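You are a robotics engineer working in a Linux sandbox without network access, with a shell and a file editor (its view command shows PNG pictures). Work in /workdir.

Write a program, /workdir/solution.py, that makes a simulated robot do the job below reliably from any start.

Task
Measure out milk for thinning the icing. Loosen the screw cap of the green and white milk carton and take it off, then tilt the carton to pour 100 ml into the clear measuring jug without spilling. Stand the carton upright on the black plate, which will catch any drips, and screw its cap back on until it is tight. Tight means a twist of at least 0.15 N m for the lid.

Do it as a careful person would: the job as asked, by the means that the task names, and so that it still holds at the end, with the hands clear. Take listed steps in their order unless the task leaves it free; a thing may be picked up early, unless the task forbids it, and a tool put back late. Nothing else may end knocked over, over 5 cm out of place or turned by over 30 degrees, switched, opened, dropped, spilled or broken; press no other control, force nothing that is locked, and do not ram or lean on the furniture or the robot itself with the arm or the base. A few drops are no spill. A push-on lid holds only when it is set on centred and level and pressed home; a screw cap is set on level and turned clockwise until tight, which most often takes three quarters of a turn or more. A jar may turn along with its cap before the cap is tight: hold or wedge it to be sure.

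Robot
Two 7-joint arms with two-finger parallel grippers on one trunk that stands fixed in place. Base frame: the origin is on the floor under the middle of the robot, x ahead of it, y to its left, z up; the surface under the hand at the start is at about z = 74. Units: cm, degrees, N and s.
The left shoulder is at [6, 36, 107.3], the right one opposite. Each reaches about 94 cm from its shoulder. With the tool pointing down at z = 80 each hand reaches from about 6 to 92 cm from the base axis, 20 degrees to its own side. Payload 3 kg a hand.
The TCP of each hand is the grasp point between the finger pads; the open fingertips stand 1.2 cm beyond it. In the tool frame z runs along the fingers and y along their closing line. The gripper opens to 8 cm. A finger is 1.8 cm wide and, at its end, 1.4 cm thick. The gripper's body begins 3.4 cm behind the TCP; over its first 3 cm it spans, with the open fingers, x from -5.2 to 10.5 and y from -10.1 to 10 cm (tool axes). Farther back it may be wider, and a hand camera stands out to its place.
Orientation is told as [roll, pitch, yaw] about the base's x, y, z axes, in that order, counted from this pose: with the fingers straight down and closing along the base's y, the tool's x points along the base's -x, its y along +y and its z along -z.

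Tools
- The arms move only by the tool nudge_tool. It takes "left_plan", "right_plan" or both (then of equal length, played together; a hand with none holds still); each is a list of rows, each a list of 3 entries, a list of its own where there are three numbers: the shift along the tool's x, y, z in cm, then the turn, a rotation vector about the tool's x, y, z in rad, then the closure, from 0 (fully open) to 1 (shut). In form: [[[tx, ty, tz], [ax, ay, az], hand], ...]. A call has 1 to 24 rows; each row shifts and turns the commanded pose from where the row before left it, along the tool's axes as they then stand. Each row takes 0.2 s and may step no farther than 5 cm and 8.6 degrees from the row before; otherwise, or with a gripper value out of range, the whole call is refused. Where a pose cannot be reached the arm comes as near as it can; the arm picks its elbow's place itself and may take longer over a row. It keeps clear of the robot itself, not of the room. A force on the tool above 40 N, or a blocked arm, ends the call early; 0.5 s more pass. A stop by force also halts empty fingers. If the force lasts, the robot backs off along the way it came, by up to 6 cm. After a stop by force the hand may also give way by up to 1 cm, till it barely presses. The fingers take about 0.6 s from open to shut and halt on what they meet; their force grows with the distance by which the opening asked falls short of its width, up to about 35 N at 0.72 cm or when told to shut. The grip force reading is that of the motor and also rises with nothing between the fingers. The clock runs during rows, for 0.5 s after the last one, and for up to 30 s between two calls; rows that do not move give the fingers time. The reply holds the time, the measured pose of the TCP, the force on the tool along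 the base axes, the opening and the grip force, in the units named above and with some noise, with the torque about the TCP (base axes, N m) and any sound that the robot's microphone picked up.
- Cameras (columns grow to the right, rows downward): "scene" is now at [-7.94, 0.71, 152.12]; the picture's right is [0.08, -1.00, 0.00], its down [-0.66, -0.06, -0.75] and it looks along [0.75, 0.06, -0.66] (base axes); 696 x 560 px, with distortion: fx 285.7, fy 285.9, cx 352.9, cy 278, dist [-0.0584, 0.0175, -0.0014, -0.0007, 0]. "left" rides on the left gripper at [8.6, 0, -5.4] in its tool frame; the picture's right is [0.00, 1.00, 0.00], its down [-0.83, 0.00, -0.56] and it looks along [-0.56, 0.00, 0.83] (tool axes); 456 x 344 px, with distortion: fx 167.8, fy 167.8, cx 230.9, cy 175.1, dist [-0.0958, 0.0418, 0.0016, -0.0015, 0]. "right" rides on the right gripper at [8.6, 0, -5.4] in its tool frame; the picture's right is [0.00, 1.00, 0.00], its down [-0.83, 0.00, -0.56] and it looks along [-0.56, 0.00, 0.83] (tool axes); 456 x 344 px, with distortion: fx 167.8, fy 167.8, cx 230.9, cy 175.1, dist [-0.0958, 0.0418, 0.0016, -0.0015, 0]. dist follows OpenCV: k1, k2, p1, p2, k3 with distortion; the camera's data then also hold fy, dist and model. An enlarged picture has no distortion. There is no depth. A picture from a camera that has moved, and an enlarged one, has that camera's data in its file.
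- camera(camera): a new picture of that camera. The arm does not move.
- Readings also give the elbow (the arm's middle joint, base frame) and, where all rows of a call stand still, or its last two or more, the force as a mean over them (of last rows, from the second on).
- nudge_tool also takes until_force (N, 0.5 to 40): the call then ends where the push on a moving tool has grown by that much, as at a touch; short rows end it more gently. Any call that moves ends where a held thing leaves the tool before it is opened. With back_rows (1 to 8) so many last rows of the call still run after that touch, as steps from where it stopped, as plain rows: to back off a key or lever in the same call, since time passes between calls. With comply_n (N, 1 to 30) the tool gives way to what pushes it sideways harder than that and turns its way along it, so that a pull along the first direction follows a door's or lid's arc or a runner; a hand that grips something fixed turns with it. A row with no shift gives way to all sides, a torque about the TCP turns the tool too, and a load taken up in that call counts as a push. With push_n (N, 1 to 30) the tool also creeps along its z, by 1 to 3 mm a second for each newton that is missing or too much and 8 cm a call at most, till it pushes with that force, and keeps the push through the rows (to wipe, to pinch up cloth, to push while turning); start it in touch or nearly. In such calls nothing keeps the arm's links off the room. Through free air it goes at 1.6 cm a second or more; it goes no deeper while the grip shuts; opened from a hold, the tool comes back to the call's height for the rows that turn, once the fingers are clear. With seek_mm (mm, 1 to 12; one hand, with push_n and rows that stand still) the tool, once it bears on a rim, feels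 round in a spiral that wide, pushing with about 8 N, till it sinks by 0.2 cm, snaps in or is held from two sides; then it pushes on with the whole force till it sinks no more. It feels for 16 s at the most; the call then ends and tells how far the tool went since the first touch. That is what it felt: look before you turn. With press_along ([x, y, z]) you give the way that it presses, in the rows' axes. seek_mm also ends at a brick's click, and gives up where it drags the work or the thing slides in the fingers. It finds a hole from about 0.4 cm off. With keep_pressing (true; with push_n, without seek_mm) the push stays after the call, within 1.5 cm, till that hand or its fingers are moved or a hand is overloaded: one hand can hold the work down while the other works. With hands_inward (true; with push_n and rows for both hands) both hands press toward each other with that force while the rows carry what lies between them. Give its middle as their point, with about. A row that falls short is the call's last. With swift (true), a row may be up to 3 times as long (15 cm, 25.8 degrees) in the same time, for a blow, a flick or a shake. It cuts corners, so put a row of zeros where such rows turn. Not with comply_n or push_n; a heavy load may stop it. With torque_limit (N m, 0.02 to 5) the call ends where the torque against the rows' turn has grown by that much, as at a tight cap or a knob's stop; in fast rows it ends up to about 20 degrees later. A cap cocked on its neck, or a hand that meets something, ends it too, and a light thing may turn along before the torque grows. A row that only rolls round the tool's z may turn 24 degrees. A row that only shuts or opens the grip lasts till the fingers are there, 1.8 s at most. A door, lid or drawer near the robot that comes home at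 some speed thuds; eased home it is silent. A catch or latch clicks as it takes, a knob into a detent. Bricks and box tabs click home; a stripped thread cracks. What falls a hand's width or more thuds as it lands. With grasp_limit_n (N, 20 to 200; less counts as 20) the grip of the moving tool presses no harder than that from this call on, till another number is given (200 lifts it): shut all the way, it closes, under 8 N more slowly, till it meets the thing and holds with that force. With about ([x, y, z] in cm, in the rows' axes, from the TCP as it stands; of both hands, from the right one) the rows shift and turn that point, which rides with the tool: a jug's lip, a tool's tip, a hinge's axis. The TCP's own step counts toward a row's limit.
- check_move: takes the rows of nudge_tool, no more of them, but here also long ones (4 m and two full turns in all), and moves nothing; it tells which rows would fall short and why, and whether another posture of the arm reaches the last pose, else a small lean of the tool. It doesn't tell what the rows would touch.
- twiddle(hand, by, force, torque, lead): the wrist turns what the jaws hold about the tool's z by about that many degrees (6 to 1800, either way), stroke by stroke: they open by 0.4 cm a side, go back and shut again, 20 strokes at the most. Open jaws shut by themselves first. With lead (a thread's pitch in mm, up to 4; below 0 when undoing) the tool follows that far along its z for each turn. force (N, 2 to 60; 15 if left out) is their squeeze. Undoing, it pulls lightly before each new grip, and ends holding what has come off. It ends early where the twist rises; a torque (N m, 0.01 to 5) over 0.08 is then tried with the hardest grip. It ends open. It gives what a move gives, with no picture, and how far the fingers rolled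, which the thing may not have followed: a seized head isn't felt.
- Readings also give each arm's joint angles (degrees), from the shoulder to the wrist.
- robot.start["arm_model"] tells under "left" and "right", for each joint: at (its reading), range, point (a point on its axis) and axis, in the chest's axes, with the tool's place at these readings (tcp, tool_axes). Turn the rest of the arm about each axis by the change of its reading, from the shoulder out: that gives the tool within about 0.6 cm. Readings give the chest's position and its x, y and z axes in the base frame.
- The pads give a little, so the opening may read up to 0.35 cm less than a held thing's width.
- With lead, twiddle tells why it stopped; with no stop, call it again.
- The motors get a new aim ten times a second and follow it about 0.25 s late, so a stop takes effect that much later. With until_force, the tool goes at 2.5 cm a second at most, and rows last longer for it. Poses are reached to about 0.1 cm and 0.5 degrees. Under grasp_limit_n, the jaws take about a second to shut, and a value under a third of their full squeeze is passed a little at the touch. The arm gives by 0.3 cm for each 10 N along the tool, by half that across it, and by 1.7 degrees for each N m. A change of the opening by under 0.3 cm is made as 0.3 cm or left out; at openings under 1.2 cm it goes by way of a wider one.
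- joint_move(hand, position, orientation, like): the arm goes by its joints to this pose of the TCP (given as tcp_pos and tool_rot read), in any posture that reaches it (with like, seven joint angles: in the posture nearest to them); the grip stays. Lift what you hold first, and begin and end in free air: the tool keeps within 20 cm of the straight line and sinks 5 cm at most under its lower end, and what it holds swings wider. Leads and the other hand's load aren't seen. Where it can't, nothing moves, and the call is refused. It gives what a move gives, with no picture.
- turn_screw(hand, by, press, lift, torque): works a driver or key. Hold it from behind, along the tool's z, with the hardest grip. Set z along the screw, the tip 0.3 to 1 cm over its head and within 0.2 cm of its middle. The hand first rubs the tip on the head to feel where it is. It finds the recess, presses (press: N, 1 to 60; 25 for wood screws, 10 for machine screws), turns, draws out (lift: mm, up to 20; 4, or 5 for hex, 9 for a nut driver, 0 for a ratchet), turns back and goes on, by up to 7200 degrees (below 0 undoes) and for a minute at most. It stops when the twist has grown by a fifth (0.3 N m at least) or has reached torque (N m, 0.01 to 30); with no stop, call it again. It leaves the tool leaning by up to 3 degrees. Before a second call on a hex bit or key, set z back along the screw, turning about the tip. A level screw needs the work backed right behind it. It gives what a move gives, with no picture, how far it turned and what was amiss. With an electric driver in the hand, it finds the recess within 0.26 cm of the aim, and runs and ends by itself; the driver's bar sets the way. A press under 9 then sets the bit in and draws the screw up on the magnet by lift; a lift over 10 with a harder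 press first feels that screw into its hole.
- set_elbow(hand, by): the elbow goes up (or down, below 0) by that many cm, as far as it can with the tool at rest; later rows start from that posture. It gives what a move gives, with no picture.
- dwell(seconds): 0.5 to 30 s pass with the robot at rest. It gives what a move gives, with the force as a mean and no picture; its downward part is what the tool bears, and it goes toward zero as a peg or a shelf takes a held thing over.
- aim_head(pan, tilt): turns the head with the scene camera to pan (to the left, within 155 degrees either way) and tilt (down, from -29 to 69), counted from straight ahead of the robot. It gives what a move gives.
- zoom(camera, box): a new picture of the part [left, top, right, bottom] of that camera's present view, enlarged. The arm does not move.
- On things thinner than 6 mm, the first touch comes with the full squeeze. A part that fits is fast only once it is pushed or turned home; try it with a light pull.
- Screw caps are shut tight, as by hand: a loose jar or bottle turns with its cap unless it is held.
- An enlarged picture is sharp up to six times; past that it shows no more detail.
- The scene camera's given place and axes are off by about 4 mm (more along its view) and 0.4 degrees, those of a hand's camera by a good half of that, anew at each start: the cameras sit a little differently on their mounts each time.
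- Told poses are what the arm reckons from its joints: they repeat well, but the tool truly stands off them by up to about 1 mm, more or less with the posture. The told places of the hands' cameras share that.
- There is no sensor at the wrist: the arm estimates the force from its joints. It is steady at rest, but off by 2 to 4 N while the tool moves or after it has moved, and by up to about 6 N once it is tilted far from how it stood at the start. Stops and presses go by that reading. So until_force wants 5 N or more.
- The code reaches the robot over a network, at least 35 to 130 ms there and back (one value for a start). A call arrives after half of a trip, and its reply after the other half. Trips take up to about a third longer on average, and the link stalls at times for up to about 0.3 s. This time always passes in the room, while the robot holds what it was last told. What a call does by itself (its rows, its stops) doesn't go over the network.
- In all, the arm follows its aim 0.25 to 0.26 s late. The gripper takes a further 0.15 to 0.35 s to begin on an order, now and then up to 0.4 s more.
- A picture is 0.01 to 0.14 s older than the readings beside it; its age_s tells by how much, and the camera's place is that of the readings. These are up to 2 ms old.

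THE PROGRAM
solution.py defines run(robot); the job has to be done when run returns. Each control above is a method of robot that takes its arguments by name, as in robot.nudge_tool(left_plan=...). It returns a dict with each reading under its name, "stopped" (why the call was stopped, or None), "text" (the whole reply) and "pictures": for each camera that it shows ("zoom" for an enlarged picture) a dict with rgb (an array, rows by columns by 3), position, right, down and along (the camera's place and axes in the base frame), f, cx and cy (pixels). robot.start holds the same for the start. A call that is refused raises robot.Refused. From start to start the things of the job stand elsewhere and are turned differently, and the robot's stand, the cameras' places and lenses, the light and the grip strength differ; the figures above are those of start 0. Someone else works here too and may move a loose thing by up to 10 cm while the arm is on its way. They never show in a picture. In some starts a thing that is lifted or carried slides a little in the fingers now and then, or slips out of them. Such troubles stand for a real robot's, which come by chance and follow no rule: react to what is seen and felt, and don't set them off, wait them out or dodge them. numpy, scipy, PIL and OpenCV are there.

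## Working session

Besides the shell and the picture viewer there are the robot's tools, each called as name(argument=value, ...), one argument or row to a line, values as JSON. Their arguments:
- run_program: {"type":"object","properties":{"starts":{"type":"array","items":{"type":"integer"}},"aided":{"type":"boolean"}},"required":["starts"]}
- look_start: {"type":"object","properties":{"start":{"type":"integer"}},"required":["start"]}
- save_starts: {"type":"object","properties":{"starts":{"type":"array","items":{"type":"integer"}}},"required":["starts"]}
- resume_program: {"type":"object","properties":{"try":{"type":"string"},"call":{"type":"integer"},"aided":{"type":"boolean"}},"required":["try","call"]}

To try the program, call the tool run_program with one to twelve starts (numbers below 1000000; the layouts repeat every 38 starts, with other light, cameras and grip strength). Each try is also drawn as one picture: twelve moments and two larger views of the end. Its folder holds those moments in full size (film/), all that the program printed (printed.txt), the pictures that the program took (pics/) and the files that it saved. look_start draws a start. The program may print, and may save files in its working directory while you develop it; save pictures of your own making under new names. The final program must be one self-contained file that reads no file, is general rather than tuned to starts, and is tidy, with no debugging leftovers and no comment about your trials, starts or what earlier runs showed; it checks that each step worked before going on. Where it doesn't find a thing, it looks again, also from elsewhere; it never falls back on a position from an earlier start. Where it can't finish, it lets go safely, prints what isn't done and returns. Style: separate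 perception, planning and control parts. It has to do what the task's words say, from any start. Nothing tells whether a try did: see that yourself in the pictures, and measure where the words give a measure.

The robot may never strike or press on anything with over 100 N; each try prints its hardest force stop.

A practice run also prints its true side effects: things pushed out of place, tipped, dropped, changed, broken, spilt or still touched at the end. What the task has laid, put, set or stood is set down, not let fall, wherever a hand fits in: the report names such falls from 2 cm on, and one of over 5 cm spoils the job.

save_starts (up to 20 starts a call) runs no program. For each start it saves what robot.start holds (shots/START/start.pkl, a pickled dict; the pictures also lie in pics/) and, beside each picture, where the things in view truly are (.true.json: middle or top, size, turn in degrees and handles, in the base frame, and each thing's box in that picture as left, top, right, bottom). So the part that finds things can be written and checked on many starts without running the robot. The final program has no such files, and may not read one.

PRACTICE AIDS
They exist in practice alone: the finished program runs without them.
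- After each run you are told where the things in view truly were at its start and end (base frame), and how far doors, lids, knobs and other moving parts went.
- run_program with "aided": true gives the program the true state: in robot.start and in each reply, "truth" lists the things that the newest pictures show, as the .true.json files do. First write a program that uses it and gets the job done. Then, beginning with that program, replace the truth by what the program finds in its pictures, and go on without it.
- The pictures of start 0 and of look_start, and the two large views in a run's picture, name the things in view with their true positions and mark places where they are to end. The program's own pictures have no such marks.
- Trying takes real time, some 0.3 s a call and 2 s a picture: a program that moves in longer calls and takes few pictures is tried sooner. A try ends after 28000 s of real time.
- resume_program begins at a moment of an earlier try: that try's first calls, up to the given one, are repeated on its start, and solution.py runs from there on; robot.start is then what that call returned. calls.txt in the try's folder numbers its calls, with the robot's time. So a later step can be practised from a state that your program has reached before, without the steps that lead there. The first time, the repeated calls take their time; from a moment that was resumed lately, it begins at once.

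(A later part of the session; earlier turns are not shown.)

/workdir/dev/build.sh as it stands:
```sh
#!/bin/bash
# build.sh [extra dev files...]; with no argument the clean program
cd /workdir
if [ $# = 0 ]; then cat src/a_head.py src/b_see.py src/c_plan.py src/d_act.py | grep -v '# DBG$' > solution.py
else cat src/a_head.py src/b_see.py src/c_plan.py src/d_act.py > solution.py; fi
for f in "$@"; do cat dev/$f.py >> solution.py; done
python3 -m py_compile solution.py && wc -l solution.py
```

```bash
cd /workdir; sed -n 1,420p src/d_act.py
```

```text
# ===================================================================== CONTROL
FREE_AIR = (4.0, 7.0)       # cm and degrees for each row of 0.2 s
CAREFUL = (2.0, 4.0)
CREEP = (0.8, 2.0)
FEEL = (0.15, 1.0)
SLIP_LIMITS = (1.3, 6.5)    # a carton that has slid or leans farther in the fingers is gripped anew
MAX_PITCH = 10.0            # of the right hand, to make up for a lean
NEAR_LOOK = 6.0             # the right hand's last look at the carton is from this far
CAP_TORQUE = 0.3            # N m, twice what counts as tight
THREAD_PITCH = 3.0          # mm
CAP_CLOSURE = 0.38          # leaves the left fingers about a centimetre from either side of the cap
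LOST_HOLD = "left the tool"         # in the reason for a stop; the left arm then goes on without the cap


class Slipped(Exception):
    """The carton no longer sits in the fingers as the plan needs it."""


class Rig:
    """The robot's controls, in terms of poses in the base frame."""

    def __init__(self, robot):
        self.robot, self.state = robot, dict(robot.start)
        self.closure = {"left": 0.0, "right": 0.0}
        self.cameras = {name: View(picture) for name, picture in robot.start["pictures"].items()}
        self.mounts = {hand: np.linalg.inv(self.tool(hand)) @ pose(self.cameras[hand].eye, self.cameras[hand].axes)
                       for hand in self.closure}
        self.offsets = {hand: camera_offset(self.cameras[hand], self.tool(hand)) for hand in self.closure}

    def call(self, name, **arguments):
        reply = getattr(self.robot, name)(**arguments)
        self.state.update(reply)
        return reply

    def tool(self, hand):
        rotation = Rotation.from_euler("xyz", self.state[hand + "_tool_rot"], degrees=True).as_matrix()
        return pose(self.state[hand + "_tcp_pos"], rotation @ FINGERS_DOWN)

    def joints(self, hand):
        return np.array(self.state[hand + "_joint angles"], float)

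    def opening(self, hand):
        return float(self.state[hand + "_opening"])

    def play(self, hand, poses, **options):
        """One call with a row for each pose; tells why it stopped early, if it did."""
        last, rows = self.tool(hand), []
        for goal in poses:
            step = np.linalg.inv(last) @ goal
            rows.append([place_of(step).tolist(), rotation_vector(step[:3, :3]).tolist(), self.closure[hand]])
            last = goal
        stop = self.call("nudge_tool", **{hand + "_plan": rows}, **options)["stopped"]
        if hand == "left" and LOST_HOLD in (stop or ""):
            nearest = np.argmin([sum(separation(self.tool(hand), goal)) for goal in poses])
            return self.play(hand, poses[nearest:], **options)
        return stop

    def legs(self, hand, route, pace, rows=20):
        """The route cut into calls of evenly long rows, each eased in and out."""
        knots, marks = [self.tool(hand), *route], [0.0]
        for start, end in zip(knots, knots[1:]):
            distance, angle = separation(start, end)
            marks.append(marks[-1] + max(distance / pace[0], angle / pace[1], 1e-3))
        bounds = np.linspace(0, marks[-1], 1 + int(np.ceil(marks[-1] / rows)))
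        for begin, end in zip(bounds, bounds[1:]):
            count = int(np.ceil(end - begin))
            speeds = np.r_[0.3, 0.7, np.ones(count - 2), 0.7, 0.3] if count > 2 else np.r_[0.5, np.ones(count - 1), 0.5]
            places = np.interp(begin + (end - begin) * np.cumsum(speeds) / speeds.sum(), marks, np.arange(len(knots)))
            spans = np.minimum(places.astype(int), len(route) - 1)
            yield [blend(knots[i], knots[i + 1], place - i) for i, place in zip(spans, places)]

    def travel(self, hand, route, pace=FREE_AIR, **options):
        """Moves through the poses; tells why it stopped early, if it did."""
        for leg in self.legs(hand, route, pace):
            stop = self.play(hand, leg, **options)
            if stop:
                return stop
            distance, angle = separation(self.tool(hand), leg[-1])
            if distance > 0.8 or angle > 3:
                return f"it fell {distance:.1f} cm and {angle:.0f} degrees short"
        return None

    def move(self, hand, route, pace=FREE_AIR):
        stop = self.travel(hand, route, pace)
        if stop:
            raise Trouble(f"the {hand} arm did not get through: {stop}")

    def grip(self, hand, closure):
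        self.closure[hand] = closure
        self.call("nudge_tool", **{hand + "_plan": [[[0, 0, 0], [0, 0, 0], closure]] * 3})
        return self.opening(hand)

    def swing(self, hand, goal, posture):
        """Goes by the joints, from high up; where the robot finds no way, it asks again from a little nearer."""
        for _ in range(5):
            try:
                stop = self.call("joint_move", hand=hand, position=place_of(goal).tolist(), like=np.asarray(posture).tolist(),
                                 orientation=roll_pitch_yaw(goal[:3, :3] @ FINGERS_DOWN))["stopped"]
            except self.robot.Refused as refusal:
                stop, start = str(refusal), self.tool(hand)
                self.travel(hand, [shifted(start, at_height(place_of(goal) - place_of(start), 9.0) / 3)])
                continue
            if not stop:
                return
            if LOST_HOLD not in stop:
                break
        raise Trouble(f"the {hand} arm did not get through: {stop}")

    def wait(self, seconds):
        self.call("dwell", seconds=seconds)

    def view_of(self, camera, picture, blocked):
        view = View(picture, blocked)
        if camera in self.offsets:
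            view.eye += self.tool(camera)[:3, :3] @ self.offsets[camera]
        return view

    def picture(self, camera, blocked=None):
        self.cameras[camera] = self.view_of(camera, self.call("camera", camera=camera)["pictures"][camera], blocked)
        return self.cameras[camera]

    def close_up(self, camera, points, blocked=None):
        """An enlarged picture of the part of the view that holds the points."""
        view = copy.copy(self.cameras[camera])
        if camera in self.mounts:
            mount = self.tool(camera) @ self.mounts[camera]
            view.eye, view.axes = place_of(mount), mount[:3, :3]
        pixels = np.clip(view.project(points), 0, view.size)
        half = view.size * np.clip((np.ptp(pixels, axis=0) / view.size).max(), 1 / 6, 1) / 2
        middle = np.clip((pixels.min(0) + pixels.max(0)) / 2, half, view.size - half)
        box = [int(round(edge)) for edge in (*(middle - half), *(middle + half))]
        return self.view_of(camera, self.call("zoom", camera=camera, box=box)["pictures"]["zoom"], blocked)


def around(centre, radius, low, high):
    """Points that span an upright cylinder."""
    return np.vstack([ring(centre + height * Z, radius, np.arange(0, 360, 30)) for height in (low, high)])


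class Job:
    def __init__(self, robot):
        self.rig, self.planner = Rig(robot), Planner(robot.start)
        self.carton = self.jug = self.plate = self.bare = None
        self.hold = self.watch = None       # while the right hand has the carton
        self.lean = 0.0                     # of the held carton, away from the hand
        self.misses = 0                     # approaches in a row that did not find the carton's face
        self.track, self.tilt = None, 0.0   # while the carton is tilted
        self.onset = GAUGE_TILT             # the greatest tilt so far
        self.gauge, self.poured = None, 0.0
        self.cap = None                     # the cap's pose while it is known to lie on the table
        self.to_do = {self.uncap: "take the cap off", self.pour: "pour 100 ml",
                      self.stand_on_plate: "stand the carton on the plate", self.recap: "screw the cap on tight"}

    def run(self):
        self.survey()
        for step in list(self.to_do):
            self.persist(step)
        for _ in range(3):
            self.withdraw()
            if self.stands_on_plate():
                return
            self.to_do[self.stand_on_plate] = "stand the carton on the plate"
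            self.persist(self.stand_on_plate)
        raise Trouble("the carton does not stay on the plate")

    def persist(self, step):
        """Tries a step, each time with the carton in the right hand, till it tells that it has worked."""
        for _ in range(8):
            try:
                if self.hold is None:
                    self.take_carton()
                if step():
                    del self.to_do[step]
                    return
            except Slipped:
                self.let_go()
        raise Trouble("several attempts failed")

    # ---------------------------------------------------------------- looking
    def right_balls(self):
        return self.planner.right.shape(self.rig.joints("right"), self.hold)

    def obstacles(self, camera):
        """Balls for all that may stand between a camera and the table."""
        balls = [self.planner.left.shape(self.rig.joints("left"))] if camera != "left" else []
        balls += [self.right_balls()] if camera != "right" else []
        if camera != "scene":
            side = self.rig.opening(camera) / 2 + 0.7
            fingers = np.array([(0, y, z) for y in (-side, side) for z in (0.4, -1.2, -2.8)])
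            balls.append(np.c_[carry(self.rig.tool(camera), fingers), np.full(len(fingers), 1.7)])
        return np.vstack(balls)

    def close_up(self, camera, points):
        return self.rig.close_up(camera, points, self.obstacles(camera))

    def ground(self, place):
        """The height of what a thing at that place stands on."""
        on_plate = np.linalg.norm(place[:2] - self.plate.foot[:2]) < PLATE_RADIUS - 1
        return TABLE + PLATE_FLOOR * on_plate

    def room(self, places):
        """How much free table lies round each of the places."""
        gaps = [self.bare(places), self.jug.distance(places + 8 * Z), self.plate.distance(places + Z)]
        if self.cap is not None:
            gaps.append(np.linalg.norm(places - place_of(self.cap), axis=1) - 3 * CAP_RADIUS)
        return np.min(gaps, axis=0)

    def survey(self):
        """Finds the carton, the jug and the plate, looking from other places if need be."""
        self.rig.call("aim_head", pan=-8.0, tilt=45.0)
        for shift in ((0, 0, 0), (9, 5, 4), (-4, -8, 6)):
            for hand, goal in SURVEY_POSES.items():
                self.rise(hand)
                self.rig.move(hand, [shifted(goal, shift)])
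            self.rig.picture("scene")
            views = [self.close_up("scene", WORK_CORNERS)]
            views += [self.rig.picture(hand, self.obstacles(hand)) for hand in SURVEY_POSES]
            carton = find_carton(views)
            if carton is None:
                continue
            for view in views:
                view.blocked = np.vstack([view.blocked, carton.balls()])
            plate, jug = find_plate(views), find_jug(views)
            if plate is None or jug is None:
                continue
            details = [self.close_up(camera, around(jug.foot, HANDLE_REACH + 2, 0, JUG_HEIGHT))
                       for camera in ("scene", "left", "right")]
            for view in details:
                view.blocked = np.vstack([view.blocked, carton.balls()])
            jug = fit_jug(details, jug)
            if jug is not None:
                for view in views:
                    view.blocked = np.vstack([view.blocked, jug.balls()])
                self.jug, self.plate, self.bare = jug, plate, bare_table(views, carton, plate)
                self.carton = Carton(at_height(carton.foot, self.ground(carton.foot)), carton.yaw)
                return
        raise Trouble("the carton, the jug and the plate were not all found")

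    def look_again(self, thing, radius, height, find, fit, doubt):
        """The jug or the plate, as the scene camera has it or else the left one from above; the same
        object if it is found within doubt of where it was."""
        outline, round_it = around(thing.foot, radius, 0, height), around(thing.foot, radius + 12, 0, height)
        found = find([self.close_up("scene", round_it)], thing.foot)
        if found is not None and np.linalg.norm(found.foot - thing.foot) < doubt + 0.6:
            return thing
        for attempt in range(4):
            self.park_left()
            routes = self.planner.lookouts(self.rig.joints("left"), outline, self.right_balls())
            if attempt >= len(routes):
                break
            self.rig.move("left", routes[attempt])
            found = find([self.close_up("left", round_it)], thing.foot)
            if found is not None:
                outline = around(found.foot, radius + 2, 0, height)
                found = fit([self.close_up(camera, outline) for camera in ("left", "scene")], found)
            if found is not None:
                return thing if np.linalg.norm(found.foot - thing.foot) < doubt else found
        return None

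    def look_at_jug(self):
        return self.look_again(self.jug, HANDLE_REACH, JUG_HEIGHT, find_jug, fit_jug, 1.2)

    def look_at_plate(self):
        return self.look_again(self.plate, PLATE_RADIUS, PLATE_RIM, find_plate, fit_plate, 1.8)

    def rise(self, hand):
        start = self.rig.tool(hand)
        if start[2, 3] < READY_Z - 0.5:
            stop = self.rig.travel(hand, [raised_to(start, READY_Z)])
            if self.rig.tool(hand)[2, 3] < CROSS_Z:
                raise Trouble(f"the {hand} hand did not get clear: {stop}")

    def park_left(self):
        """Out of the way, and in the posture that the plans start from."""
        rig, planner = self.rig, self.planner
        if np.abs(rig.joints("left") - planner.parked_joints).max() < 10:
            return
        self.rise("left")
        if planner.parking_gap(rig.joints("left"), self.right_balls()) < ARM_GAP:
            start = rig.tool("left")
            rig.move("left", [pose(place_of(blend(start, LEFT_PARK, 0.5)), start[:3, :3])])
        rig.swing("left", LEFT_PARK, planner.parked_joints)

    def unwind_left(self):
        """Turns the left hand about its fingers to the middle of its last joint's range."""
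        start, by = self.rig.tool("left"), -20.0 - self.rig.joints("left")[6]
        if abs(by) > 45:
            self.rig.move("left", [start @ pose(np.zeros(3), turn(Z, -by * part)) for part in (0.5, 1)])

    # ------------------------------------------------------------- the carton
    def needs(self):
        return [step in self.to_do for step in (self.pour, self.stand_on_plate)]

    def take_carton(self):
        """Ends with a low grasp of the standing carton from which the rest of the job can be done."""
        self.park_left()
        for _ in range(10):
            final = self.planner.final_grasp(self.carton, self.jug, self.plate, *self.needs())
            grasp = final or self.planner.any_grasp(self.carton, self.jug, self.plate)
            if grasp is None:
                raise Trouble("no grasp of the carton is in reach")
            if self.grasp_carton(grasp):
                if final or not any(self.needs()):
                    return
                self.shift_carton()
        raise Trouble("the carton could not be gripped")

    def grasp_carton(self, grasp):
        """False, with the hand up and clear, if the carton wasn't where the plan had it."""
        rig, planned, heading = self.rig, self.carton, grasp.heading
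        ready = raised_to(grasp_pose(planned.foot, heading, grasp.height, STAND_OFF), READY_Z)
        if np.abs(rig.joints("right") - grasp.ready).max() > 12:
            clear = self.planner.swing_gap(rig.joints("right"), grasp.ready, [planned, self.jug]) > 4
            if not clear:
                rig.move("right", [shifted(rig.tool("right"), 8 * Z)])
            rig.swing("right", ready if clear else shifted(ready, 10 * Z), grasp.ready)
        for z in (READY_Z, planned.foot[2] + CAP_TOP + LOOK_GAP):
            rig.move("right", [raised_to(grasp_pose(self.carton.foot, heading, grasp.height, STAND_OFF), z)])
            seen = self.look_at_carton()
            heading = grasp.heading + wrap(self.carton.yaw - grasp.heading, 90)
            if not seen or np.linalg.norm(self.carton.foot - planned.foot) > 1.2 or abs(heading - grasp.heading) > 6:
                self.rise("right")
                return False
        rig.move("right", [raised_to(grasp_pose(self.carton.foot, heading, grasp.height, STAND_OFF), z)])
        return self.close_in(heading, grasp.height, ((STAND_OFF, CAREFUL), (NEAR_LOOK, CREEP)))

    def close_in(self, heading, height, stages):
        """Grips the carton after a look at its face from each stand-off; else backs off and gives False."""
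        rig, foot = self.rig, self.carton.foot
        for back, pace in stages:
            stop = rig.travel("right", [grasp_pose(foot, heading, height, back)], pace)
            foot = None if stop else fit_face(rig.picture("right"), foot, heading, max(0.5, 0.8 - 0.15 * self.misses))
            if foot is None:
                self.misses += 1
                return self.back_off()
        foot = foot + (0.2 if height == GRIP_HEIGHT else -0.4) * towards(heading)      # the palm meets it only low down
        self.carton, self.misses = Carton(foot, heading), 0
        route = [grasp_pose(foot, heading, height, back), grasp_pose(foot, heading, height, 1.0)]
        if rig.travel("right", route, CREEP, until_force=8.0):
            return self.back_off()
        rig.travel("right", [grasp_pose(foot, heading, height)], (0.25, 1.0), until_force=10.0)
        if abs(rig.grip("right", 1.0) - 2 * CARTON_HALF) > 0.35:
            return self.back_off()
        self.hold, self.lean = hold_at(height), 0.0
        self.watch = SlideWatch(rig.picture("right"), rig.tool("right"), self.hold)
        return True

    def look_at_carton(self):
        """From above, with the right camera; if it isn't in view there, by a new survey, and gives False."""
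        rig = self.rig
        found = find_carton([rig.picture("right", self.obstacles("right"))], self.carton.foot)
        if found is not None:
            found = Carton(at_height(found.foot, self.ground(found.foot)), found.yaw)
            found = fit_carton([self.close_up("right", around(found.foot, 6.5, CARTON_TOP, CAP_TOP))], found)
        if found is None:
            self.clear_right()
            self.survey()
            self.park_left()
            return False
        self.carton = found
        return True

    def clear_right(self):
        """Takes the empty right hand up and out of the way."""
        self.rig.move("right", [raised_to(self.rig.tool("right"), READY_Z + 6)])
        self.rig.swing("right", SURVEY_POSES["right"], (0, -20, 0, 125, 0, 80, 0))

    def back_off(self):
        """Opens the right hand and takes it back and up, away from the standing carton."""
        rig = self.rig
        rig.grip("right", 0.0)
        self.hold = self.watch = None
        tool = rig.tool("right")
        ahead = towards(heading_of(tool[:3, 2]))
        back = np.clip(STAND_OFF - (self.carton.foot - place_of(tool)) @ ahead, 0, STAND_OFF)
        clear = shifted(tool, -back * ahead)
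        rig.move("right", [clear], CREEP)
        rig.move("right", [pose(at_height(place_of(clear), READY_Z), level_hand(heading_of(ahead)))])
        return False

    def check_hold(self, strict=True):
        """Measures how the carton sits in the fingers now."""
        rig = self.rig
        if abs(rig.opening("right") - 2 * CARTON_HALF) > 0.6:
            foot = place_of(rig.tool("right") @ self.hold)
            self.carton = Carton(at_height(foot, self.ground(foot)), self.carton.yaw)
            self.hold = self.watch = None
            raise Slipped
        slip = self.watch and self.watch.slip(rig.picture("right"), rig.tool("right"))
        if slip is not None:
            self.hold, self.lean = shifted(self.watch.hold, -slip[0] * X), slip[1]
        elif self.watch and self.track is None:       # it may have slid till it bears
            foot = place_of(rig.tool("right") @ self.hold)
            self.hold, self.watch = shifted(self.hold, -np.clip(foot[2] - self.ground(foot), 0, 6) * X), None
        if strict and (slip is None or np.any(np.abs(slip) > SLIP_LIMITS)):
            raise Slipped

    def carry_along(self, route, strict=True):
        """Carries the carton in short legs and looks after each how it sits."""
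        for leg in self.rig.legs("right", route, CAREFUL, rows=7):
            stop = self.rig.play("right", leg)
            self.check_hold(strict)
            if stop or separation(self.rig.tool("right"), leg[-1])[0] > 1.5:
                raise Trouble(f"the carton did not get through: {stop or 'out of reach'}")

    def set_down(self, foot, heading):
        """Lowers the carton upright till it bears, and lets it settle between the opened fingers."""
        rig = self.rig
        for _ in range(3):
            self.check_hold(strict=False)
            pitch = np.clip(self.lean, 0, MAX_PITCH) * (self.lean > 3)
            goal = standing_pose(foot, heading, self.hold) @ pose(np.zeros(3), turn(Y, pitch))
            rig.move("right", [raised_to(goal, max(rig.tool("right")[2, 3], goal[2, 3]))], CREEP)
            if not rig.travel("right", [shifted(goal, -(1.5 if self.watch else 7.5) * Z)], CREEP, until_force=7.0):
                raise Trouble("the carton met nothing to stand on")
            if rig.tool("right")[2, 3] < goal[2, 3] + 0.9:
                break
        rig.grip("right", 0.0)
        self.carton, self.hold, self.watch = Carton(foot, heading), None, None
```

```bash
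cd /workdir; sed -n 421,900p src/d_act.py
```

```text
    def shift_carton(self):
        """Stands the carton on a free spot and lets go of it."""
        way = self.planner.onto_free_spot(self.rig.joints("right"), self.hold, self.jug, self.plate, self.room, self.needs())
        if way is None:
            raise Trouble("there is no free spot for the carton")
        foot = at_height(place_of(way.route[-1] @ self.hold), TABLE)
        self.carry_along(way.route[:-1], strict=self.watch is not None)
        self.set_down(foot, way.heading)
        self.back_off()

    def let_go(self):
        """Stands the carton where it is if it can stand there, else on a free spot, and leaves it."""
        self.bring_upright()
        self.park_left()
        try:
            if self.hold is not None:
                self.check_hold(strict=False)
                held = self.rig.tool("right") @ self.hold
                foot = at_height(place_of(held), self.ground(place_of(held)))
                known = min(np.linalg.norm(foot - self.carton.foot) + 2, np.linalg.norm(foot - self.plate.foot)) < 3.5
                if not known and self.room(foot[None])[0] < 5.0:
                    self.watch = None
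                    return self.shift_carton()
                self.set_down(foot, heading_of(held[:3, 0]))
        except Slipped:
            pass
        self.back_off()

    # ---------------------------------------------------------------- the cap
    def neck_view(self):
        view = self.rig.close_up("left", around(self.carton.foot, 5.5, CARTON_TOP, CAP_TOP))
        flange = fit_flange(view, self.carton.foot)
        if flange is None:
            raise Trouble("the carton's neck was not seen")
        return view, flange

    def find_neck(self, wrists):
        """Corrects the carton's place by its neck. That is seen from above with the hand turned
        two ways, which takes out the error in the camera's mount."""
        rig = self.rig
        for _ in range(3):
            foot, equations, readings = self.carton.foot, [], []
            for wrist in wrists:
                goal = pose(foot + (CAP_TOP + LOOK_GAP) * Z, down_hand(self.planner.left_bearing(foot) + wrist))
                rig.move("left", self.planner.across(rig.tool("left"), goal))
                equations.append(np.c_[np.eye(2), rig.tool("left")[:2, :2]])
                readings.append(self.neck_view()[1][:2])
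            middle = np.linalg.lstsq(np.vstack(equations), np.concatenate(readings), rcond=None)[0][:2]
            self.carton = Carton(at_height(middle, foot[2]), self.carton.yaw)
            if np.linalg.norm(self.carton.foot - foot) < 1.0:
                return
        raise Trouble("the carton's neck was not found")

    def has_cap(self):
        return self.rig.closure["left"] == 1.0 and abs(self.rig.opening("left") - 2 * CAP_RADIUS) < 0.35

    def held_cap(self):
        """The cap's middle in the left hand's axes; None unless it sits level between the pads."""
        tool = self.rig.tool("left")
        seen = cap_in_hand(self.rig.close_up("left", carry(tool, around(np.zeros(3), 2.3, -0.8, 2.0))), tool)
        if seen is None or abs(seen[0][0]) > 0.45 or not 0.2 < seen[0][2] < 1.25 or abs(seen[1] - 2) > 6:
            return None
        return seen[0]

    def unscrew(self, shown):
        """From above the cap, under which so much neck shows: grips it, undoes it and lifts it."""
        rig = self.rig
        over = rig.tool("left")
        over = pose(at_height(self.carton.foot, over[2, 3]), over[:3, :3])
        rig.closure["left"] = 0.0
        rig.move("left", [over, raised_to(over, self.carton.foot[2] + CAP_TOP + 0.1 + max(0.0, shown - NECK_SHUT))], CREEP)
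        rig.grip("left", 1.0)
        for _ in range(3):
            if not self.has_cap() or rig.call("twiddle", hand="left", by=-720.0, force=35.0, lead=-THREAD_PITCH)["stopped"]:
                break
        if not self.has_cap() or rig.travel("left", [raised_to(rig.tool("left"), over[2, 3])], CREEP, until_force=8.0):
            rig.grip("left", 0.0)
            rig.move("left", [raised_to(rig.tool("left"), over[2, 3])], CREEP)
        self.unwind_left()

    def uncap(self):
        self.find_neck((10, -90))
        shown = neck_shown(*self.neck_view())
        if shown > NECK_BARE:
            return True
        self.unscrew(shown)
        if not self.has_cap():
            return False
        self.put_cap_down()
        return True

    def put_cap_down(self):
        """Stands the cap on the table; it stays in the hand if no free spot is found."""
        rig, planner = self.rig, self.planner
        way = self.hold is not None and planner.onto_plate(rig.joints("right"), self.hold, self.plate, self.jug)
        route = planner.to_cap_spot(rig.joints("left"), rig.joints("right"), self.carton, self.jug, self.room,
                                    lambda spot: not way or planner.reaches_after(way, self.hold, spot, self.jug))
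        if route is None:
            return
        rig.move("left", route[:-1] + [shifted(route[-1], 0.8 * Z)], CAREFUL)
        rig.travel("left", [shifted(route[-1], -0.3 * Z)], FEEL, until_force=6.0)
        if rig.tool("left")[2, 3] > route[-1][2, 3] + 0.45:       # that isn't the table
            return rig.move("left", [route[-2]], CAREFUL)
        rig.play("left", [shifted(rig.tool("left"), 0.15 * Z)])
        rig.grip("left", CAP_CLOSURE)
        self.cap = pose(place_of(route[-1]) - PICK_HEIGHT * Z)
        rig.move("left", [shifted(route[-1], LOOK_GAP * Z)], CREEP)
        rig.grip("left", 0.0)
        if not self.look_at_cap():
            self.cap = None
        self.rise("left")

    def look_at_cap(self):
        """With the left camera, from close above."""
        place = place_of(self.cap)
        for radius in (4.0, MAY_MOVE):
            caps = find_caps(self.rig.close_up("left", around(place, radius, 0, 1)), place, self.ground)
            if caps:
                self.cap = caps[0]
                return True
        return False

    def search_cap(self):
        """Seeks the cap on the whole table, from the head and from several places of the left hand."""
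        rig, wrong = self.rig, self.cap
        self.park_left()
        for attempt in range(5):
            if attempt:
                targets = around(self.carton.foot + 14 * towards(90.0 * attempt), 10.0, -self.carton.foot[2] + TABLE, 1)
                for route in self.planner.lookouts(rig.joints("left"), targets, self.right_balls())[:1]:
                    rig.move("left", route)
            view = rig.picture("left") if attempt else self.close_up("scene", WORK_CORNERS)
            caps = [cap for cap in find_caps(view, None, self.ground) if wrong is None or separation(cap, wrong)[0] > 2.5]
            self.park_left()
            if caps:
                self.cap = caps[0]
                return
        raise Trouble("the cap was not found")

    def way_to_cap(self):
        """The left hand's way down to the cap; the right hand gives way if there is none."""
        rig = self.rig
        for _ in range(2):
            route = self.planner.down_to(rig.joints("left"), place_of(self.cap), [self.carton, self.jug],
                                         self.planner.right.shape(rig.joints("right")))
            if route is not None:
                return route
            self.let_go()
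            self.clear_right()
        raise Trouble("the cap lies out of reach")

    def pick_cap(self):
        """Ends with the cap in the left hand, higher than the carton."""
        rig = self.rig
        for _ in range(8):
            rig.closure["left"] = 0.0
            if self.cap is None:
                self.search_cap()
            self.rise("left")
            route, expected = self.way_to_cap(), self.cap
            rig.move("left", route[:-1] + [shifted(route[-1], LOOK_GAP * Z)])
            if not self.look_at_cap():
                self.search_cap()
            elif separation(self.cap, expected)[0] < 1.2:
                grasp = pose(place_of(self.cap) + PICK_HEIGHT * Z, route[-1][:3, :3])
                rig.closure["left"] = CAP_CLOSURE
                rig.move("left", [shifted(grasp, 3.0 * Z), shifted(grasp, 1.2 * Z)], CREEP)
                rig.travel("left", [shifted(grasp, 0.1 * Z)], FEEL, until_force=6.0)
                rig.grip("left", 1.0)
                if self.has_cap() and self.held_cap() is not None:
                    rig.move("left", [raised_to(grasp, CROSS_Z)], CAREFUL)
                    self.unwind_left()
                    if self.has_cap():
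                        self.cap = None
                        return
                rig.grip("left", 0.0)
        raise Trouble("the cap could not be picked up")

    def recap(self):
        """Screws the cap on; if it then isn't down and tight, takes it off again."""
        rig = self.rig
        if not self.has_cap():
            self.pick_cap()
        if self.hold is None:
            return False
        self.find_neck((-80, 20))
        held, over = self.held_cap(), rig.tool("left")
        stop = None
        if held is not None:
            stop = self.screw_on(held)
        elif self.has_cap():
            self.put_cap_down()
            return False
        rig.grip("left", 0.0)
        rig.move("left", [raised_to(rig.tool("left"), over[2, 3])], CREEP)
        shown = neck_shown(*self.neck_view())
        if shown < NECK_SHUT + 0.17 and "rose to the torque" in (stop or ""):
            return True
        if shown < NECK_BARE:
            self.unscrew(shown)
        return False

    def screw_on(self, held):
        """Sets the cap on the lip, feels it down onto the thread and turns it; tells why the turning stopped."""
        rig = self.rig
        level = down_hand(heading_of(-rig.tool("left")[:3, 0]))
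        on_lip = pose(self.carton.foot + (LIP_HEIGHT + CAP_HEIGHT / 2 + held[2]) * Z, level)
        for over in (1.0, 0.4):
            rig.move("left", [shifted(on_lip, over * Z)], CREEP)
        for width in (3.5, 5.0):
            rig.play("left", [rig.tool("left")] * 12, push_n=6.0, seek_mm=width)
            if rig.tool("left")[2, 3] < on_lip[2, 3] - 0.2:
                break
        felt = place_of(rig.tool("left"))
        rig.play("left", [pose(at_height((felt + place_of(on_lip)) / 2, felt[2]), level)] * 2)
        for _ in range(2):
            stop = rig.call("twiddle", hand="left", by=540.0, force=15.0, lead=THREAD_PITCH, torque=CAP_TORQUE)["stopped"]
            if stop:
                break
        return stop

    # --------------------------------------------------------------- the pour
    def pour(self):
        rig = self.rig
        self.park_left()
        self.jug = self.look_at_jug() or self.jug
        pour, gauge_route = self.planner.pour_with_gauge(rig.joints("right"), self.hold, self.jug, self.plate)
        if pour is None:
            raise Slipped
        self.park_left()
        self.carry_along(pour.route)
        seen = find_jug([self.close_up("scene", around(self.jug.foot, HANDLE_REACH + 12, 0, JUG_HEIGHT))], self.jug.foot)
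        if seen is not None and np.linalg.norm(seen.foot - self.jug.foot) > 2.5:
            return False
        rig.move("left", gauge_route)
        self.track = pour.track
        self.carry_along([self.track.pose_at(self.jug, self.hold, 0.0)])
        self.tilt_to(GAUGE_TILT, CAREFUL)
        self.gauge = LevelGauge(self.level_view(), self.jug)
        in_place = self.gauge.contrast > 0.38
        if in_place:
            self.meter_out()
        self.bring_upright()
        return in_place

    def level_view(self):
        return self.rig.close_up("left", around(self.jug.foot, JUG_FOOT_RADIUS + 2.0, -0.5, 4.0))

    def tilt_to(self, tilt, pace, watched=True):
        """Follows the pouring track; on the way up, in stages with a look at the carton after each."""
        while abs(tilt - self.tilt) > 1e-3:
            stage = self.tilt + np.clip(tilt - self.tilt, -60, 15)
            tilts = np.linspace(self.tilt, stage, 2 + int(abs(stage - self.tilt) / 3))[1:]
            self.rig.move("right", [self.track.pose_at(self.jug, self.hold, t) for t in tilts], pace)
            self.tilt = stage
            if watched:
                self.check_hold(strict=self.poured == 0)

    def bring_upright(self):
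        if self.track is not None and self.hold is not None:
            self.tilt_to(0.0, CAREFUL, watched=False)
            self.rig.move("right", [shifted(self.rig.tool("right"),
                                            WAIT_GAP * towards(self.track.heading + 90 * self.track.side))], CAREFUL)
        self.track, self.tilt = None, 0.0

    def meter_out(self):
        """Pours till just short of the mark, lets the milk settle and tops it up."""
        self.run_to(TARGET_ML - 9)
        for _ in range(5):
            self.tilt_to(self.onset - 8, CAREFUL, watched=False)
            self.rig.wait(4.0)
            self.poured = self.gauge.read(self.level_view())
            if self.poured > TARGET_ML - 4.5:
                break
            self.run_to(TARGET_ML - 5)
        if abs(self.poured - TARGET_ML) > 12:
            print(f"The jug holds about {self.poured:.0f} ml instead of {TARGET_ML:.0f}.")

    def run_to(self, ml):
        """Tilts in steps that each let out a known amount, until the level is at ml."""
        weighed = self.poured
        while self.poured < ml:
            if self.onset >= MAX_TILT:
                raise Trouble(f"the carton ran dry at {self.poured:.0f} ml")
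            if weighed > self.poured + 45:
                raise Trouble("milk leaves the carton but doesn't show in the jug")
            if self.tilt < self.onset:
                self.tilt_to(self.onset - 2, (1.0, 1.5), watched=False)
            self.onset = tilt_to_pour(self.onset, np.clip(0.6 * (ml + 3 - self.poured), 6, 33))
            self.tilt_to(self.onset, (0.6, np.interp(self.onset, (55, 72), (1.5, 0.4))))
            weighed += self.watch_level(ml)

    def watch_level(self, ml):
        """Reads the level until it has stopped rising or is at ml. Gives the weight, in ml,
        that the carton has clearly lost meanwhile."""
        readings, forces = [self.poured], []
        for _ in range(10):
            self.rig.wait(1.0)
            forces.append(self.rig.state["right_mean force"][2])
            readings.append(self.gauge.read(self.level_view()))
            self.poured = readings[-1] if readings[-1] > ml + 3 else float(np.mean(readings[1:][-2:]))
            least = 4 if self.poured > 0 else 2 if self.tilt > 65 else 1
            if self.poured >= ml or (len(forces) >= least and readings[-1] - readings[-1 - min(least, 3)] < 3):
                break
        lost = 100 * sum(step for step in np.diff(forces) if abs(step) < 0.3)       # a greater step is a slip
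        return lost if lost > 7 else 0.0

    # ---------------------------------------------------------------- the end
    def stand_on_plate(self):
        """Picks the cap up first if the carton would then be in the way."""
        rig, planner = self.rig, self.planner
        self.park_left()
        self.plate = self.look_at_plate() or self.plate
        way = planner.onto_plate(rig.joints("right"), self.hold, self.plate, self.jug)
        if way is None:
            raise Slipped
        if self.recap in self.to_do and not self.has_cap():
            if self.cap is None or not planner.reaches_after(way, self.hold, place_of(self.cap), self.jug):
                self.pick_cap()
            if self.hold is None:
                return False
        foot = place_of(way.route[-1] @ self.hold)
        self.park_left()
        self.carry_along(way.route[:-1])
        if (self.look_at_plate() or self.plate) is not self.plate:
            return False
        self.set_down(foot, way.heading)
        self.close_in(way.heading, GRIP_HEIGHT, ((NEAR_LOOK, CREEP),))
        return True

    def withdraw(self):
        self.park_left()
        self.back_off()

    def stands_on_plate(self):
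        self.look_at_carton()
        self.plate = self.look_at_plate() or self.plate
        return np.linalg.norm((self.carton.foot - self.plate.foot)[:2]) < 4.0

    def give_up(self):
        """Stands down whatever is held, as far as that still works."""
        steps = [self.bring_upright]
        if self.has_cap():
            steps += [lambda: self.rise("left"), self.put_cap_down]
        if self.hold is not None:
            steps.append(self.let_go)
        for step in steps:
            try:
                step()
            except (Trouble, Slipped, self.rig.robot.Refused) as trouble:
                print(f"While letting go: {trouble}")


def run(robot):
    job = Job(robot)
    try:
        job.run()
    except (Trouble, robot.Refused) as trouble:
        print(f"Not done: {', '.join(job.to_do.values()) or 'the last check'} ({trouble})")
        job.give_up()
```

```bash
cd /workdir; dev/build.sh dbg; cat dev/dbg.py; cat dev/show.sh
```

```text
2090 solution.py


# ===== development layer =====
import pickle, time as _time, traceback
np.set_printoptions(precision=2, suppress=True, linewidth=220)
LOG=[]; JOB=[None]; VERBOSE=True
def _T():
    T={}
    for t in JOB[0].rig.state.get('truth',[]):
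        if t['name']=='side plate' and t['size'][0]<19.5 or t['name']=='side plate' and t['centre'][1]>36: continue
        if t['name']=='lid' and t['size'][0]>4: continue
        T[t['name']]=t
    return T
LAST={}
def T(name):
    LAST.update(_T()); return LAST[name]
def true_carton():
    c=T('milk carton'); return Carton(at_height(c['centre'],c['foot_top_z'][0]),c['yaw'])
def true_jug():
    j=T('measuring jug'); return Jug(at_height(j['centre'],74)-1.75*towards(j['yaw']),j['yaw'])
def true_plate(): return Plate(at_height(T('side plate')['centre'],74))
_call=Rig.call
def call(self,name,**kw):
    r=_call(self,name,**kw)
    if 'truth' in r: LAST.update(_T())
    if r.get('pictures'):
        fr=[f.name for f in traceback.extract_stack()]; fr=fr[fr.index('run')+1:] if 'run' in fr else fr
        j=JOB[0]
        LOG.append(dict(stack=fr,camera=kw.get('camera'),kind=name,truth=copy.deepcopy(LAST),t=self.state['time_s'],tools={h:self.tool(h) for h in self.closure},
            joints={h:self.joints(h) for h in self.closure},opening={h:self.opening(h) for h in self.closure},blocked=j.obstacles(kw.get('camera')),hold=j.hold,tilt=j.tilt,
            jug=j.jug and (j.jug.foot,j.jug.handle),carton=j.carton and (j.carton.foot,j.carton.yaw),plate=j.plate and j.plate.foot,cap=j.cap,offsets=self.offsets))
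    elif name!='dwell':
        h=kw.get('hand') or ('left' if 'left_plan' in kw else 'right')
        if name!='aim_head' and (VERBOSE or r['stopped'] or name!='nudge_tool'):
            ex=[l for l in r['text'].split('\n') if not l.startswith(('left_','right_','chest','head','time_s','left joints','right joints'))]
            print('   ',name,r['time_s'],h,r[h+'_tcp_pos'],'q',np.round(r[h+'_joint angles']).astype(int),'F',r.get(h+'_mean force',r[h+'_ft_force']),'M',r[h+'_moment'],'o',r[h+'_opening'],ex or '')
    return r
Rig.call=call
def _trace(cls,name,show=None):
    f=getattr(cls,name)
    def g(self,*a,**k):
        try: r=f(self,*a,**k)
        except Exception as e:
            if not getattr(e,'seen',0): print('!!',name,repr(e))
            e.seen=1; raise
        print('%6.1f'%JOB[0].rig.state['time_s'],name,show(self,a,r) if show else ''); return r
    setattr(cls,name,g)
def _tr(*names):
    o=[]
    for n in names:
        if n in LAST: t=LAST[n]; o.append('%s %s y%d t%d z%s'%(n[:4],t['centre'][:2],t['yaw'],t['tilt'],t['foot_top_z']))
    return ' TRUE '+'; '.join(o) if o else ''
_trace(Job,'survey',lambda s,a,r:'%s %s %s'%(s.carton,s.jug,s.plate)+_tr('milk carton','measuring jug','side plate'))
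_trace(Job,'close_in',lambda s,a,r:'%s h%.1f -> %s %s'%(s.carton,a[1],r,s.rig.opening('right'))+_tr('milk carton'))
_trace(Job,'look_at_carton',lambda s,a,r:'%s %s'%(r,s.carton)+_tr('milk carton'))
_trace(Job,'look_at_jug',lambda s,a,r:'%s same %s %s'%(r,r is s.jug,np.round(FALL,2))+_tr('measuring jug'))
_trace(Job,'look_at_plate',lambda s,a,r:'%s same %s'%(r,r is s.plate)+_tr('side plate'))
_trace(Job,'find_neck',lambda s,a,r:'%s'%s.carton+_tr('milk carton','lid'))
_cap=lambda s,a,r:'%s %s %s'%(r,None if s.cap is None else (place_of(s.cap),s.cap[:3,2]),np.round(FALL,3))+_tr('lid')
for _n in ('look_at_cap','search_cap','pick_cap','put_cap_down','held_cap','unscrew','screw_on'): _trace(Job,_n,_cap)
_trace(Job,'set_down',lambda s,a,r:'%s'%s.carton+_tr('milk carton'))
_trace(Job,'shift_carton'); _trace(Job,'let_go'); _trace(Job,'recap',lambda s,a,r:str(r)+_tr('milk carton','lid')); _trace(Job,'stands_on_plate',lambda s,a,r:r)
_trace(Job,'meter_out',lambda s,a,r:'%.1f ml at %.1f'%(s.poured,s.onset))
_trace(Job,'check_hold',lambda s,a,r:'foot %s lean %d change %.2f tilt %.1f'%(place_of(s.hold),s.lean,FALL[0],s.tilt)+_tr('milk carton'))
_trace(LevelGauge,'read',lambda s,a,r:'%.1f ml tilt %.2f Fz %s'%(r,JOB[0].tilt,JOB[0].rig.state['right_mean force'][2]))
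_trace(LevelGauge,'__init__',lambda s,a,r:'gauge contrast %.2f shift %s'%(s.contrast,s.foot-a[1].foot))
_trace(Planner,'pour_with_gauge',lambda s,a,r:r[0] and 'side %d heading %d detour %.1f'%(r[0].track.side,r[0].track.heading,r[0].track.detour))
def _ftrace(name):
    f=globals()[name]
    def g(*a,**k):
        r=f(*a,**k); print('       .',name,r,np.round(FALL,2)); return r
    globals()[name]=g
for _n in ('fit_face','neck_shown','cap_in_hand','find_jug'): _ftrace(_n)
def run(robot):
    job=Job(robot); JOB[0]=job
    try: job.run(); print('DONE')
    except (Trouble, robot.Refused) as trouble:
        print(f"Not done: {', '.join(job.to_do.values())} ({trouble})")
        try: job.give_up()
        except Exception: traceback.print_exc()
    except Exception: print(traceback.format_exc()[-900:])
    pickle.dump(dict(log=LOG,arm_model=robot.start['arm_model'],chest=robot.start['chest position']),open('log.pkl','wb'))
    print(' '*2100+'.'); print('END',list(job.to_do.values()),'%.0f ml at %.1f'%(job.poured,job.onset),job.rig.state['time_s'])
#!/bin/bash
# show.sh run from-regex n width
grep -v '^\.\.\.' /workdir/runs/$1/printed.txt | sed 's/foot=array//g; s/np.float64//g; s/array//g; s/stopped in row/row/; s/; the commanded pose.*//; s/ the force on the tool changed by as much as was asked/touch/' | sed -n "/$2/,\$p" | head -${3:-20} | cut -c1-${4:-200}
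```

run_program(
  starts=[78,79,80,83,86,91,94,95,96,99,100,101],
  aided=true,
)

```text
start 78: the program ran to its end; ended at 528 s after 349 calls; force stops 0; side effects: none; picture: runs/022_start78/film.png
truly, at the start (base frame, cm): milk carton middle [56.6, -0.8, 85.6], turned -2.0 degrees; measuring jug middle [65.5, -17.1, 81.2], turned 83.0 degrees; side plate middle [60.9, 15.9, 75.0], turned -178.0 degrees; lid middle [56.6, -0.8, 97.1], turned -2.0 degrees
truly, at the end (base frame, cm): milk carton middle [63.9, 10.1, 86.3], turned -4.0 degrees; measuring jug middle [65.5, -17.1, 81.2], turned 83.0 degrees; side plate middle [63.0, 9.5, 75.0], turned -177.0 degrees; lid middle [63.9, 10.1, 97.7], turned 132.0 degrees
75   13  -20  115 -106   65  -48] F [2.4, -1.2, -0.2] M [-0.05, -0.5, 0.1] o 7.96 
 527.5 look_at_carton True Carton(foot=array([64.03, 10.2 , 74.6 ]), yaw=-4.322455328896428) TRUE milk [63.9, 10.1] y-4 t0 z[74.6, 97.9]
 527.5 look_at_plate Plate(foot=array([63.08,  9.94, 74.  ])) same True TRUE side [63.0, 9.5] y-177 t0 z[74.0, 76.0]
 527.5 stands_on_plate True
DONE
                                                                                                                                                                                                                                                                                                                                                                                                                                                                                                                                                                                                                                                                                                                                                                                                                                                                                                                                                                                                                                                                                                                                                                                                                                                                                                     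                                                                                                                                                                                                                                                                                                                                                                                                                                                                                                                                                                                                                                                                                                                                                                                                                                                                               .
END [] 101 ml at 81.1 527.5

start 79: the program ran to its end; ended at 478 s after 309 calls; force stops 0; side effects: none; picture: runs/022_start79/film.png
truly, at the start (base frame, cm): milk carton middle [68.1, -20.6, 85.6], turned 178.0 degrees; measuring jug middle [59.0, -36.3, 81.2], turned -4.0 degrees; side plate middle [58.0, 12.6, 75.0], turned -11.0 degrees; lid middle [68.1, -20.6, 97.1], turned 178.0 degrees
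truly, at the end (base frame, cm): milk carton middle [57.7, 12.3, 86.3], turned 179.0 degrees; measuring jug middle [59.0, -36.3, 81.2], turned -4.0 degrees; side plate middle [58.0, 12.5, 75.0], turned -11.0 degrees; lid middle [57.7, 12.3, 97.7], turned 34.0 degrees; lid middle [56.0, 50.5, 80.6], turned 90.0 degrees; teaspoon middle [58.0, 28.5, 74.7], turned -180.0 degrees; teaspoon middle [56.2, 32.1, 74.7], turned 178.0 degrees; teaspoon middle [58.4, 35.7, 74.7], turned 176.0 degrees
.77, 12.1 , 74.6 ]), yaw=-1.0706298958790323) TRUE milk [57.7, 12.3] y179 t0 z[74.6, 97.9]
    nudge_tool 477.6 left [59.04, 29.7, 117.72] q [  7  -5  -2 109   7  76 -91] F [1.2, 1.3, -0.3] M [-0.14, 0.19, -0.11] o 7.99 
 477.6 look_at_plate Plate(foot=array([57.63, 12.74, 74.  ])) same True TRUE side [58.0, 12.5] y-11 t0 z[74.0, 76.0]
 477.6 stands_on_plate True
DONE
                                                                                                                                                                                                                                                                                                                                                                                                                                                                                                                                                                                                                                                                                                                                                                                                                                                                                                                                                                                                                                                                                                                                                                                                                                                                                                                                                                                                                                                                                                                                                                                           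                                                                                                                                                                                                                                                                                                                                                                                                                                                                                                                                                                                         .
END [] 98 ml at 84.7 477.6

start 80: the program ran to its end; ended at 364 s after 223 calls; force stops 0; side effects: none; picture: runs/022_start80/film.png
truly, at the start (base frame, cm): milk carton middle [61.5, -15.3, 85.6], turned -151.0 degrees; measuring jug middle [64.0, -46.3, 81.2], turned -161.0 degrees; side plate middle [66.2, 8.3, 75.0], turned -53.0 degrees; lid middle [61.5, -15.3, 97.1], turned -151.0 degrees
truly, at the end (base frame, cm): milk carton middle [65.8, 8.3, 86.3], turned -98.0 degrees; measuring jug middle [64.0, -46.3, 81.2], turned -161.0 degrees; side plate middle [66.3, 8.3, 75.0], turned -53.0 degrees; lid middle [65.8, 8.3, 97.7], turned -145.0 degrees; teaspoon middle [68.0, 28.5, 74.7], turned -180.0 degrees
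7] q [101  20 -52 114 -98  56 -47] F [0.4, 1.7, -2.4] M [-0.04, -0.68, -0.02] o 8.0 
 363.8 look_at_carton True Carton(foot=array([65.87,  8.23, 74.6 ]), yaw=82.17079331770027) TRUE milk [65.8, 8.3] y-98 t0 z[74.6, 97.9]
 363.8 look_at_plate Plate(foot=array([65.62,  8.29, 74.  ])) same True TRUE side [66.3, 8.3] y-53 t0 z[74.0, 76.0]
 363.8 stands_on_plate True
DONE
                                                                                                                                                                                                                                                                                                                                                                                                                                                                                                                                                                                                                                                                                                                                                                                                                                                                                                                                                                                                                                                                                                                                                                                                                                                                                                                                                                                                                                                                                                                                                                                                                                                                                                                                                                                                                                                                                                                                                                                                                                                                                                              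                                                                      .
END [] 103 ml at 82.0 363.8

start 83: the program ran to its end; ended at 406 s after 272 calls; force stops 0; side effects: none; picture: runs/022_start83/film.png
truly, at the start (base frame, cm): milk carton middle [64.9, -1.9, 85.6], turned 73.0 degrees; measuring jug middle [53.6, -35.7, 81.2], turned 172.0 degrees; side plate middle [64.0, 19.0, 75.0], turned 90.0 degrees; lid middle [64.9, -1.9, 97.1], turned 73.0 degrees; teaspoon middle [58.0, 33.5, 74.7], turned -180.0 degrees; teaspoon middle [56.2, 37.1, 74.7], turned 178.0 degrees; teaspoon middle [58.4, 40.7, 74.7], turned 176.0 degrees; lid middle [56.0, 55.5, 80.6], turned 90.0 degrees
truly, at the end (base frame, cm): milk carton middle [64.0, 18.7, 86.3], turned 89.0 degrees; measuring jug middle [53.6, -35.7, 81.2], turned 172.0 degrees; side plate middle [64.0, 19.0, 75.0], turned 90.0 degrees; lid middle [64.0, 18.7, 97.7], turned 78.0 degrees; teaspoon middle [58.0, 33.5, 74.7], turned -180.0 degrees; teaspoon middle [56.2, 37.1, 74.7], turned 178.0 degrees
[  70   21  -11  103 -105   63  -52] F [1.9, 4.2, 3.9] M [0.44, 0.24, -0.77] o 7.94 
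 405.5 look_at_carton True Carton(foot=array([64.03, 18.77, 74.6 ]), yaw=89.40151570125676) TRUE milk [64.0, 18.7] y89 t0 z[74.6, 97.9]
 405.5 look_at_plate Plate(foot=array([63.91, 18.76, 74.  ])) same True TRUE side [64.0, 19.0] y90 t0 z[74.0, 76.0]
 405.5 stands_on_plate True
DONE
                                                                                                                                                                                                                                                                                                                                                                                                                                                                                                                                                                                                                                                                                                                                                                                                                                                                                                                                                                                                                                                                                                                                                                                                                                                                                                                                                                                                                                                                                                                                                                                                                                                                                                                                                                                                                                                                                                                                                                                                                                                                                                                                                                                    .
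END [] 100 ml at 86.9 405.5

start 86: the program ran to its end; ended at 410 s after 277 calls; force stops 0; side effects: none; picture: runs/022_start86/film.png
truly, at the start (base frame, cm): milk carton middle [71.2, -15.4, 85.6], turned 122.0 degrees; measuring jug middle [55.7, -23.6, 81.2], turned -84.0 degrees; side plate middle [62.8, 18.1, 75.0], turned -165.0 degrees; lid middle [71.2, -15.4, 97.1], turned 122.0 degrees; teaspoon middle [63.0, 33.5, 74.7], turned -180.0 degrees; teaspoon middle [61.2, 37.1, 74.7], turned 178.0 degrees
truly, at the end (base frame, cm): milk carton middle [62.8, 18.5, 86.3], turned 180.0 degrees; measuring jug middle [55.7, -23.6, 81.2], turned -84.0 degrees; side plate middle [62.8, 18.1, 75.0], turned -165.0 degrees; lid middle [62.8, 18.5, 97.7], turned 141.0 degrees; teaspoon middle [63.0, 33.5, 74.7], turned -180.0 degrees; teaspoon middle [61.2, 37.1, 74.7], turned 178.0 degrees
   20  -12  105 -105   64  -51] F [0.7, -3.4, 0.5] M [0.02, -0.25, 0.4] o 7.96 
 409.7 look_at_carton True Carton(foot=array([62.9 , 18.48, 74.6 ]), yaw=-0.14684971360374866) TRUE milk [62.8, 18.5] y180 t0 z[74.6, 97.9]
 409.7 look_at_plate Plate(foot=array([62.57, 18.16, 74.  ])) same True TRUE side [62.8, 18.1] y-165 t0 z[74.0, 76.0]
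 409.7 stands_on_plate True
DONE
                                                                                                                                                                                                                                                                                                                                                                                                                                                                                                                                                                                                                                                                                                                                                                                                                                                                                                                                                                                                                                                                                                                                                                                                                                                                                                                                                                                                                                                                                                                                                                                                                                                                                                                                                                                                                                                                                                                                                                                                                                                                                                                                                                                    .
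END [] 98 ml at 85.0 409.7

start 91: the program ran to its end; ended at 457 s after 304 calls; force stops 0; side effects: none; picture: runs/022_start91/film.png
truly, at the start (base frame, cm): milk carton middle [69.8, -13.8, 85.6], turned -151.0 degrees; measuring jug middle [56.6, -34.7, 81.2], turned -143.0 degrees; side plate middle [64.3, 5.3, 75.0], turned 84.0 degrees; lid middle [69.8, -13.8, 97.1], turned -151.0 degrees; teaspoon middle [63.0, 28.5, 74.7], turned -180.0 degrees; teaspoon middle [61.2, 32.1, 74.7], turned 178.0 degrees
truly, at the end (base frame, cm): milk carton middle [64.8, 5.2, 86.3], turned -99.0 degrees; measuring jug middle [56.6, -34.7, 81.2], turned -143.0 degrees; side plate middle [64.3, 5.3, 75.0], turned 84.0 degrees; lid middle [64.8, 5.2, 97.7], turned -101.0 degrees
 103   14  -52  119 -101   60  -46] F [0.6, -1.8, -1.5] M [-0.21, -0.09, 0.07] o 7.94 
 456.4 look_at_carton True Carton(foot=array([64.82,  5.18, 74.6 ]), yaw=81.38132606625933) TRUE milk [64.8, 5.2] y-99 t0 z[74.6, 97.9]
 456.4 look_at_plate Plate(foot=array([64.51,  5.39, 74.  ])) same True TRUE side [64.3, 5.3] y84 t0 z[74.0, 76.0]
 456.4 stands_on_plate True
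DONE
                                                                                                                                                                                                                                                                                                                                                                                                                                                                                                                                                                                                                                                                                                                                                                                                                                                                                                                                                                                                                                                                                                                                                                                                                                                                                                                                                                                                                                                                                                                                                                                                                                                                                                                                                                                                                                                                                                                                                                                                                                                                                                                                                                                    .
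END [] 98 ml at 87.8 456.4

start 94: the program ran to its end; ended at 477 s after 302 calls; force stops 0; side effects: none; picture: runs/022_start94/film.png
truly, at the start (base frame, cm): milk carton middle [72.0, -17.7, 85.6], turned 46.0 degrees; measuring jug middle [67.8, -35.2, 81.2], turned -83.0 degrees; side plate middle [55.4, 15.8, 75.0], turned -175.0 degrees; lid middle [72.0, -17.7, 97.1], turned 46.0 degrees
truly, at the end (base frame, cm): milk carton middle [55.8, 16.2, 86.3], turned 92.0 degrees; measuring jug middle [67.8, -35.2, 81.2], turned -83.0 degrees; side plate middle [55.4, 15.8, 75.0], turned -175.0 degrees; lid middle [55.8, 16.2, 97.7], turned -96.0 degrees; teaspoon middle [58.0, 33.5, 74.7], turned -180.0 degrees; lid middle [56.0, 55.5, 80.6], turned 90.0 degrees; teaspoon middle [56.2, 37.1, 74.7], turned 178.0 degrees; teaspoon middle [58.4, 40.7, 74.7], turned 176.0 degrees
.66, 16.2 , 74.6 ]), yaw=1.622067721025061) TRUE milk [55.8, 16.2] y92 t0 z[74.6, 97.9]
    nudge_tool 476.7 left [56.28, 32.9, 117.57] q [  7 -10  -5 115   6  76 -91] F [-0.7, -0.1, -0.4] M [-0.02, 0.03, 0.17] o 8.01 
 476.7 look_at_plate Plate(foot=array([55.6 , 15.99, 74.  ])) same True TRUE side [55.4, 15.8] y-175 t0 z[74.0, 76.0]
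 476.7 stands_on_plate True
DONE
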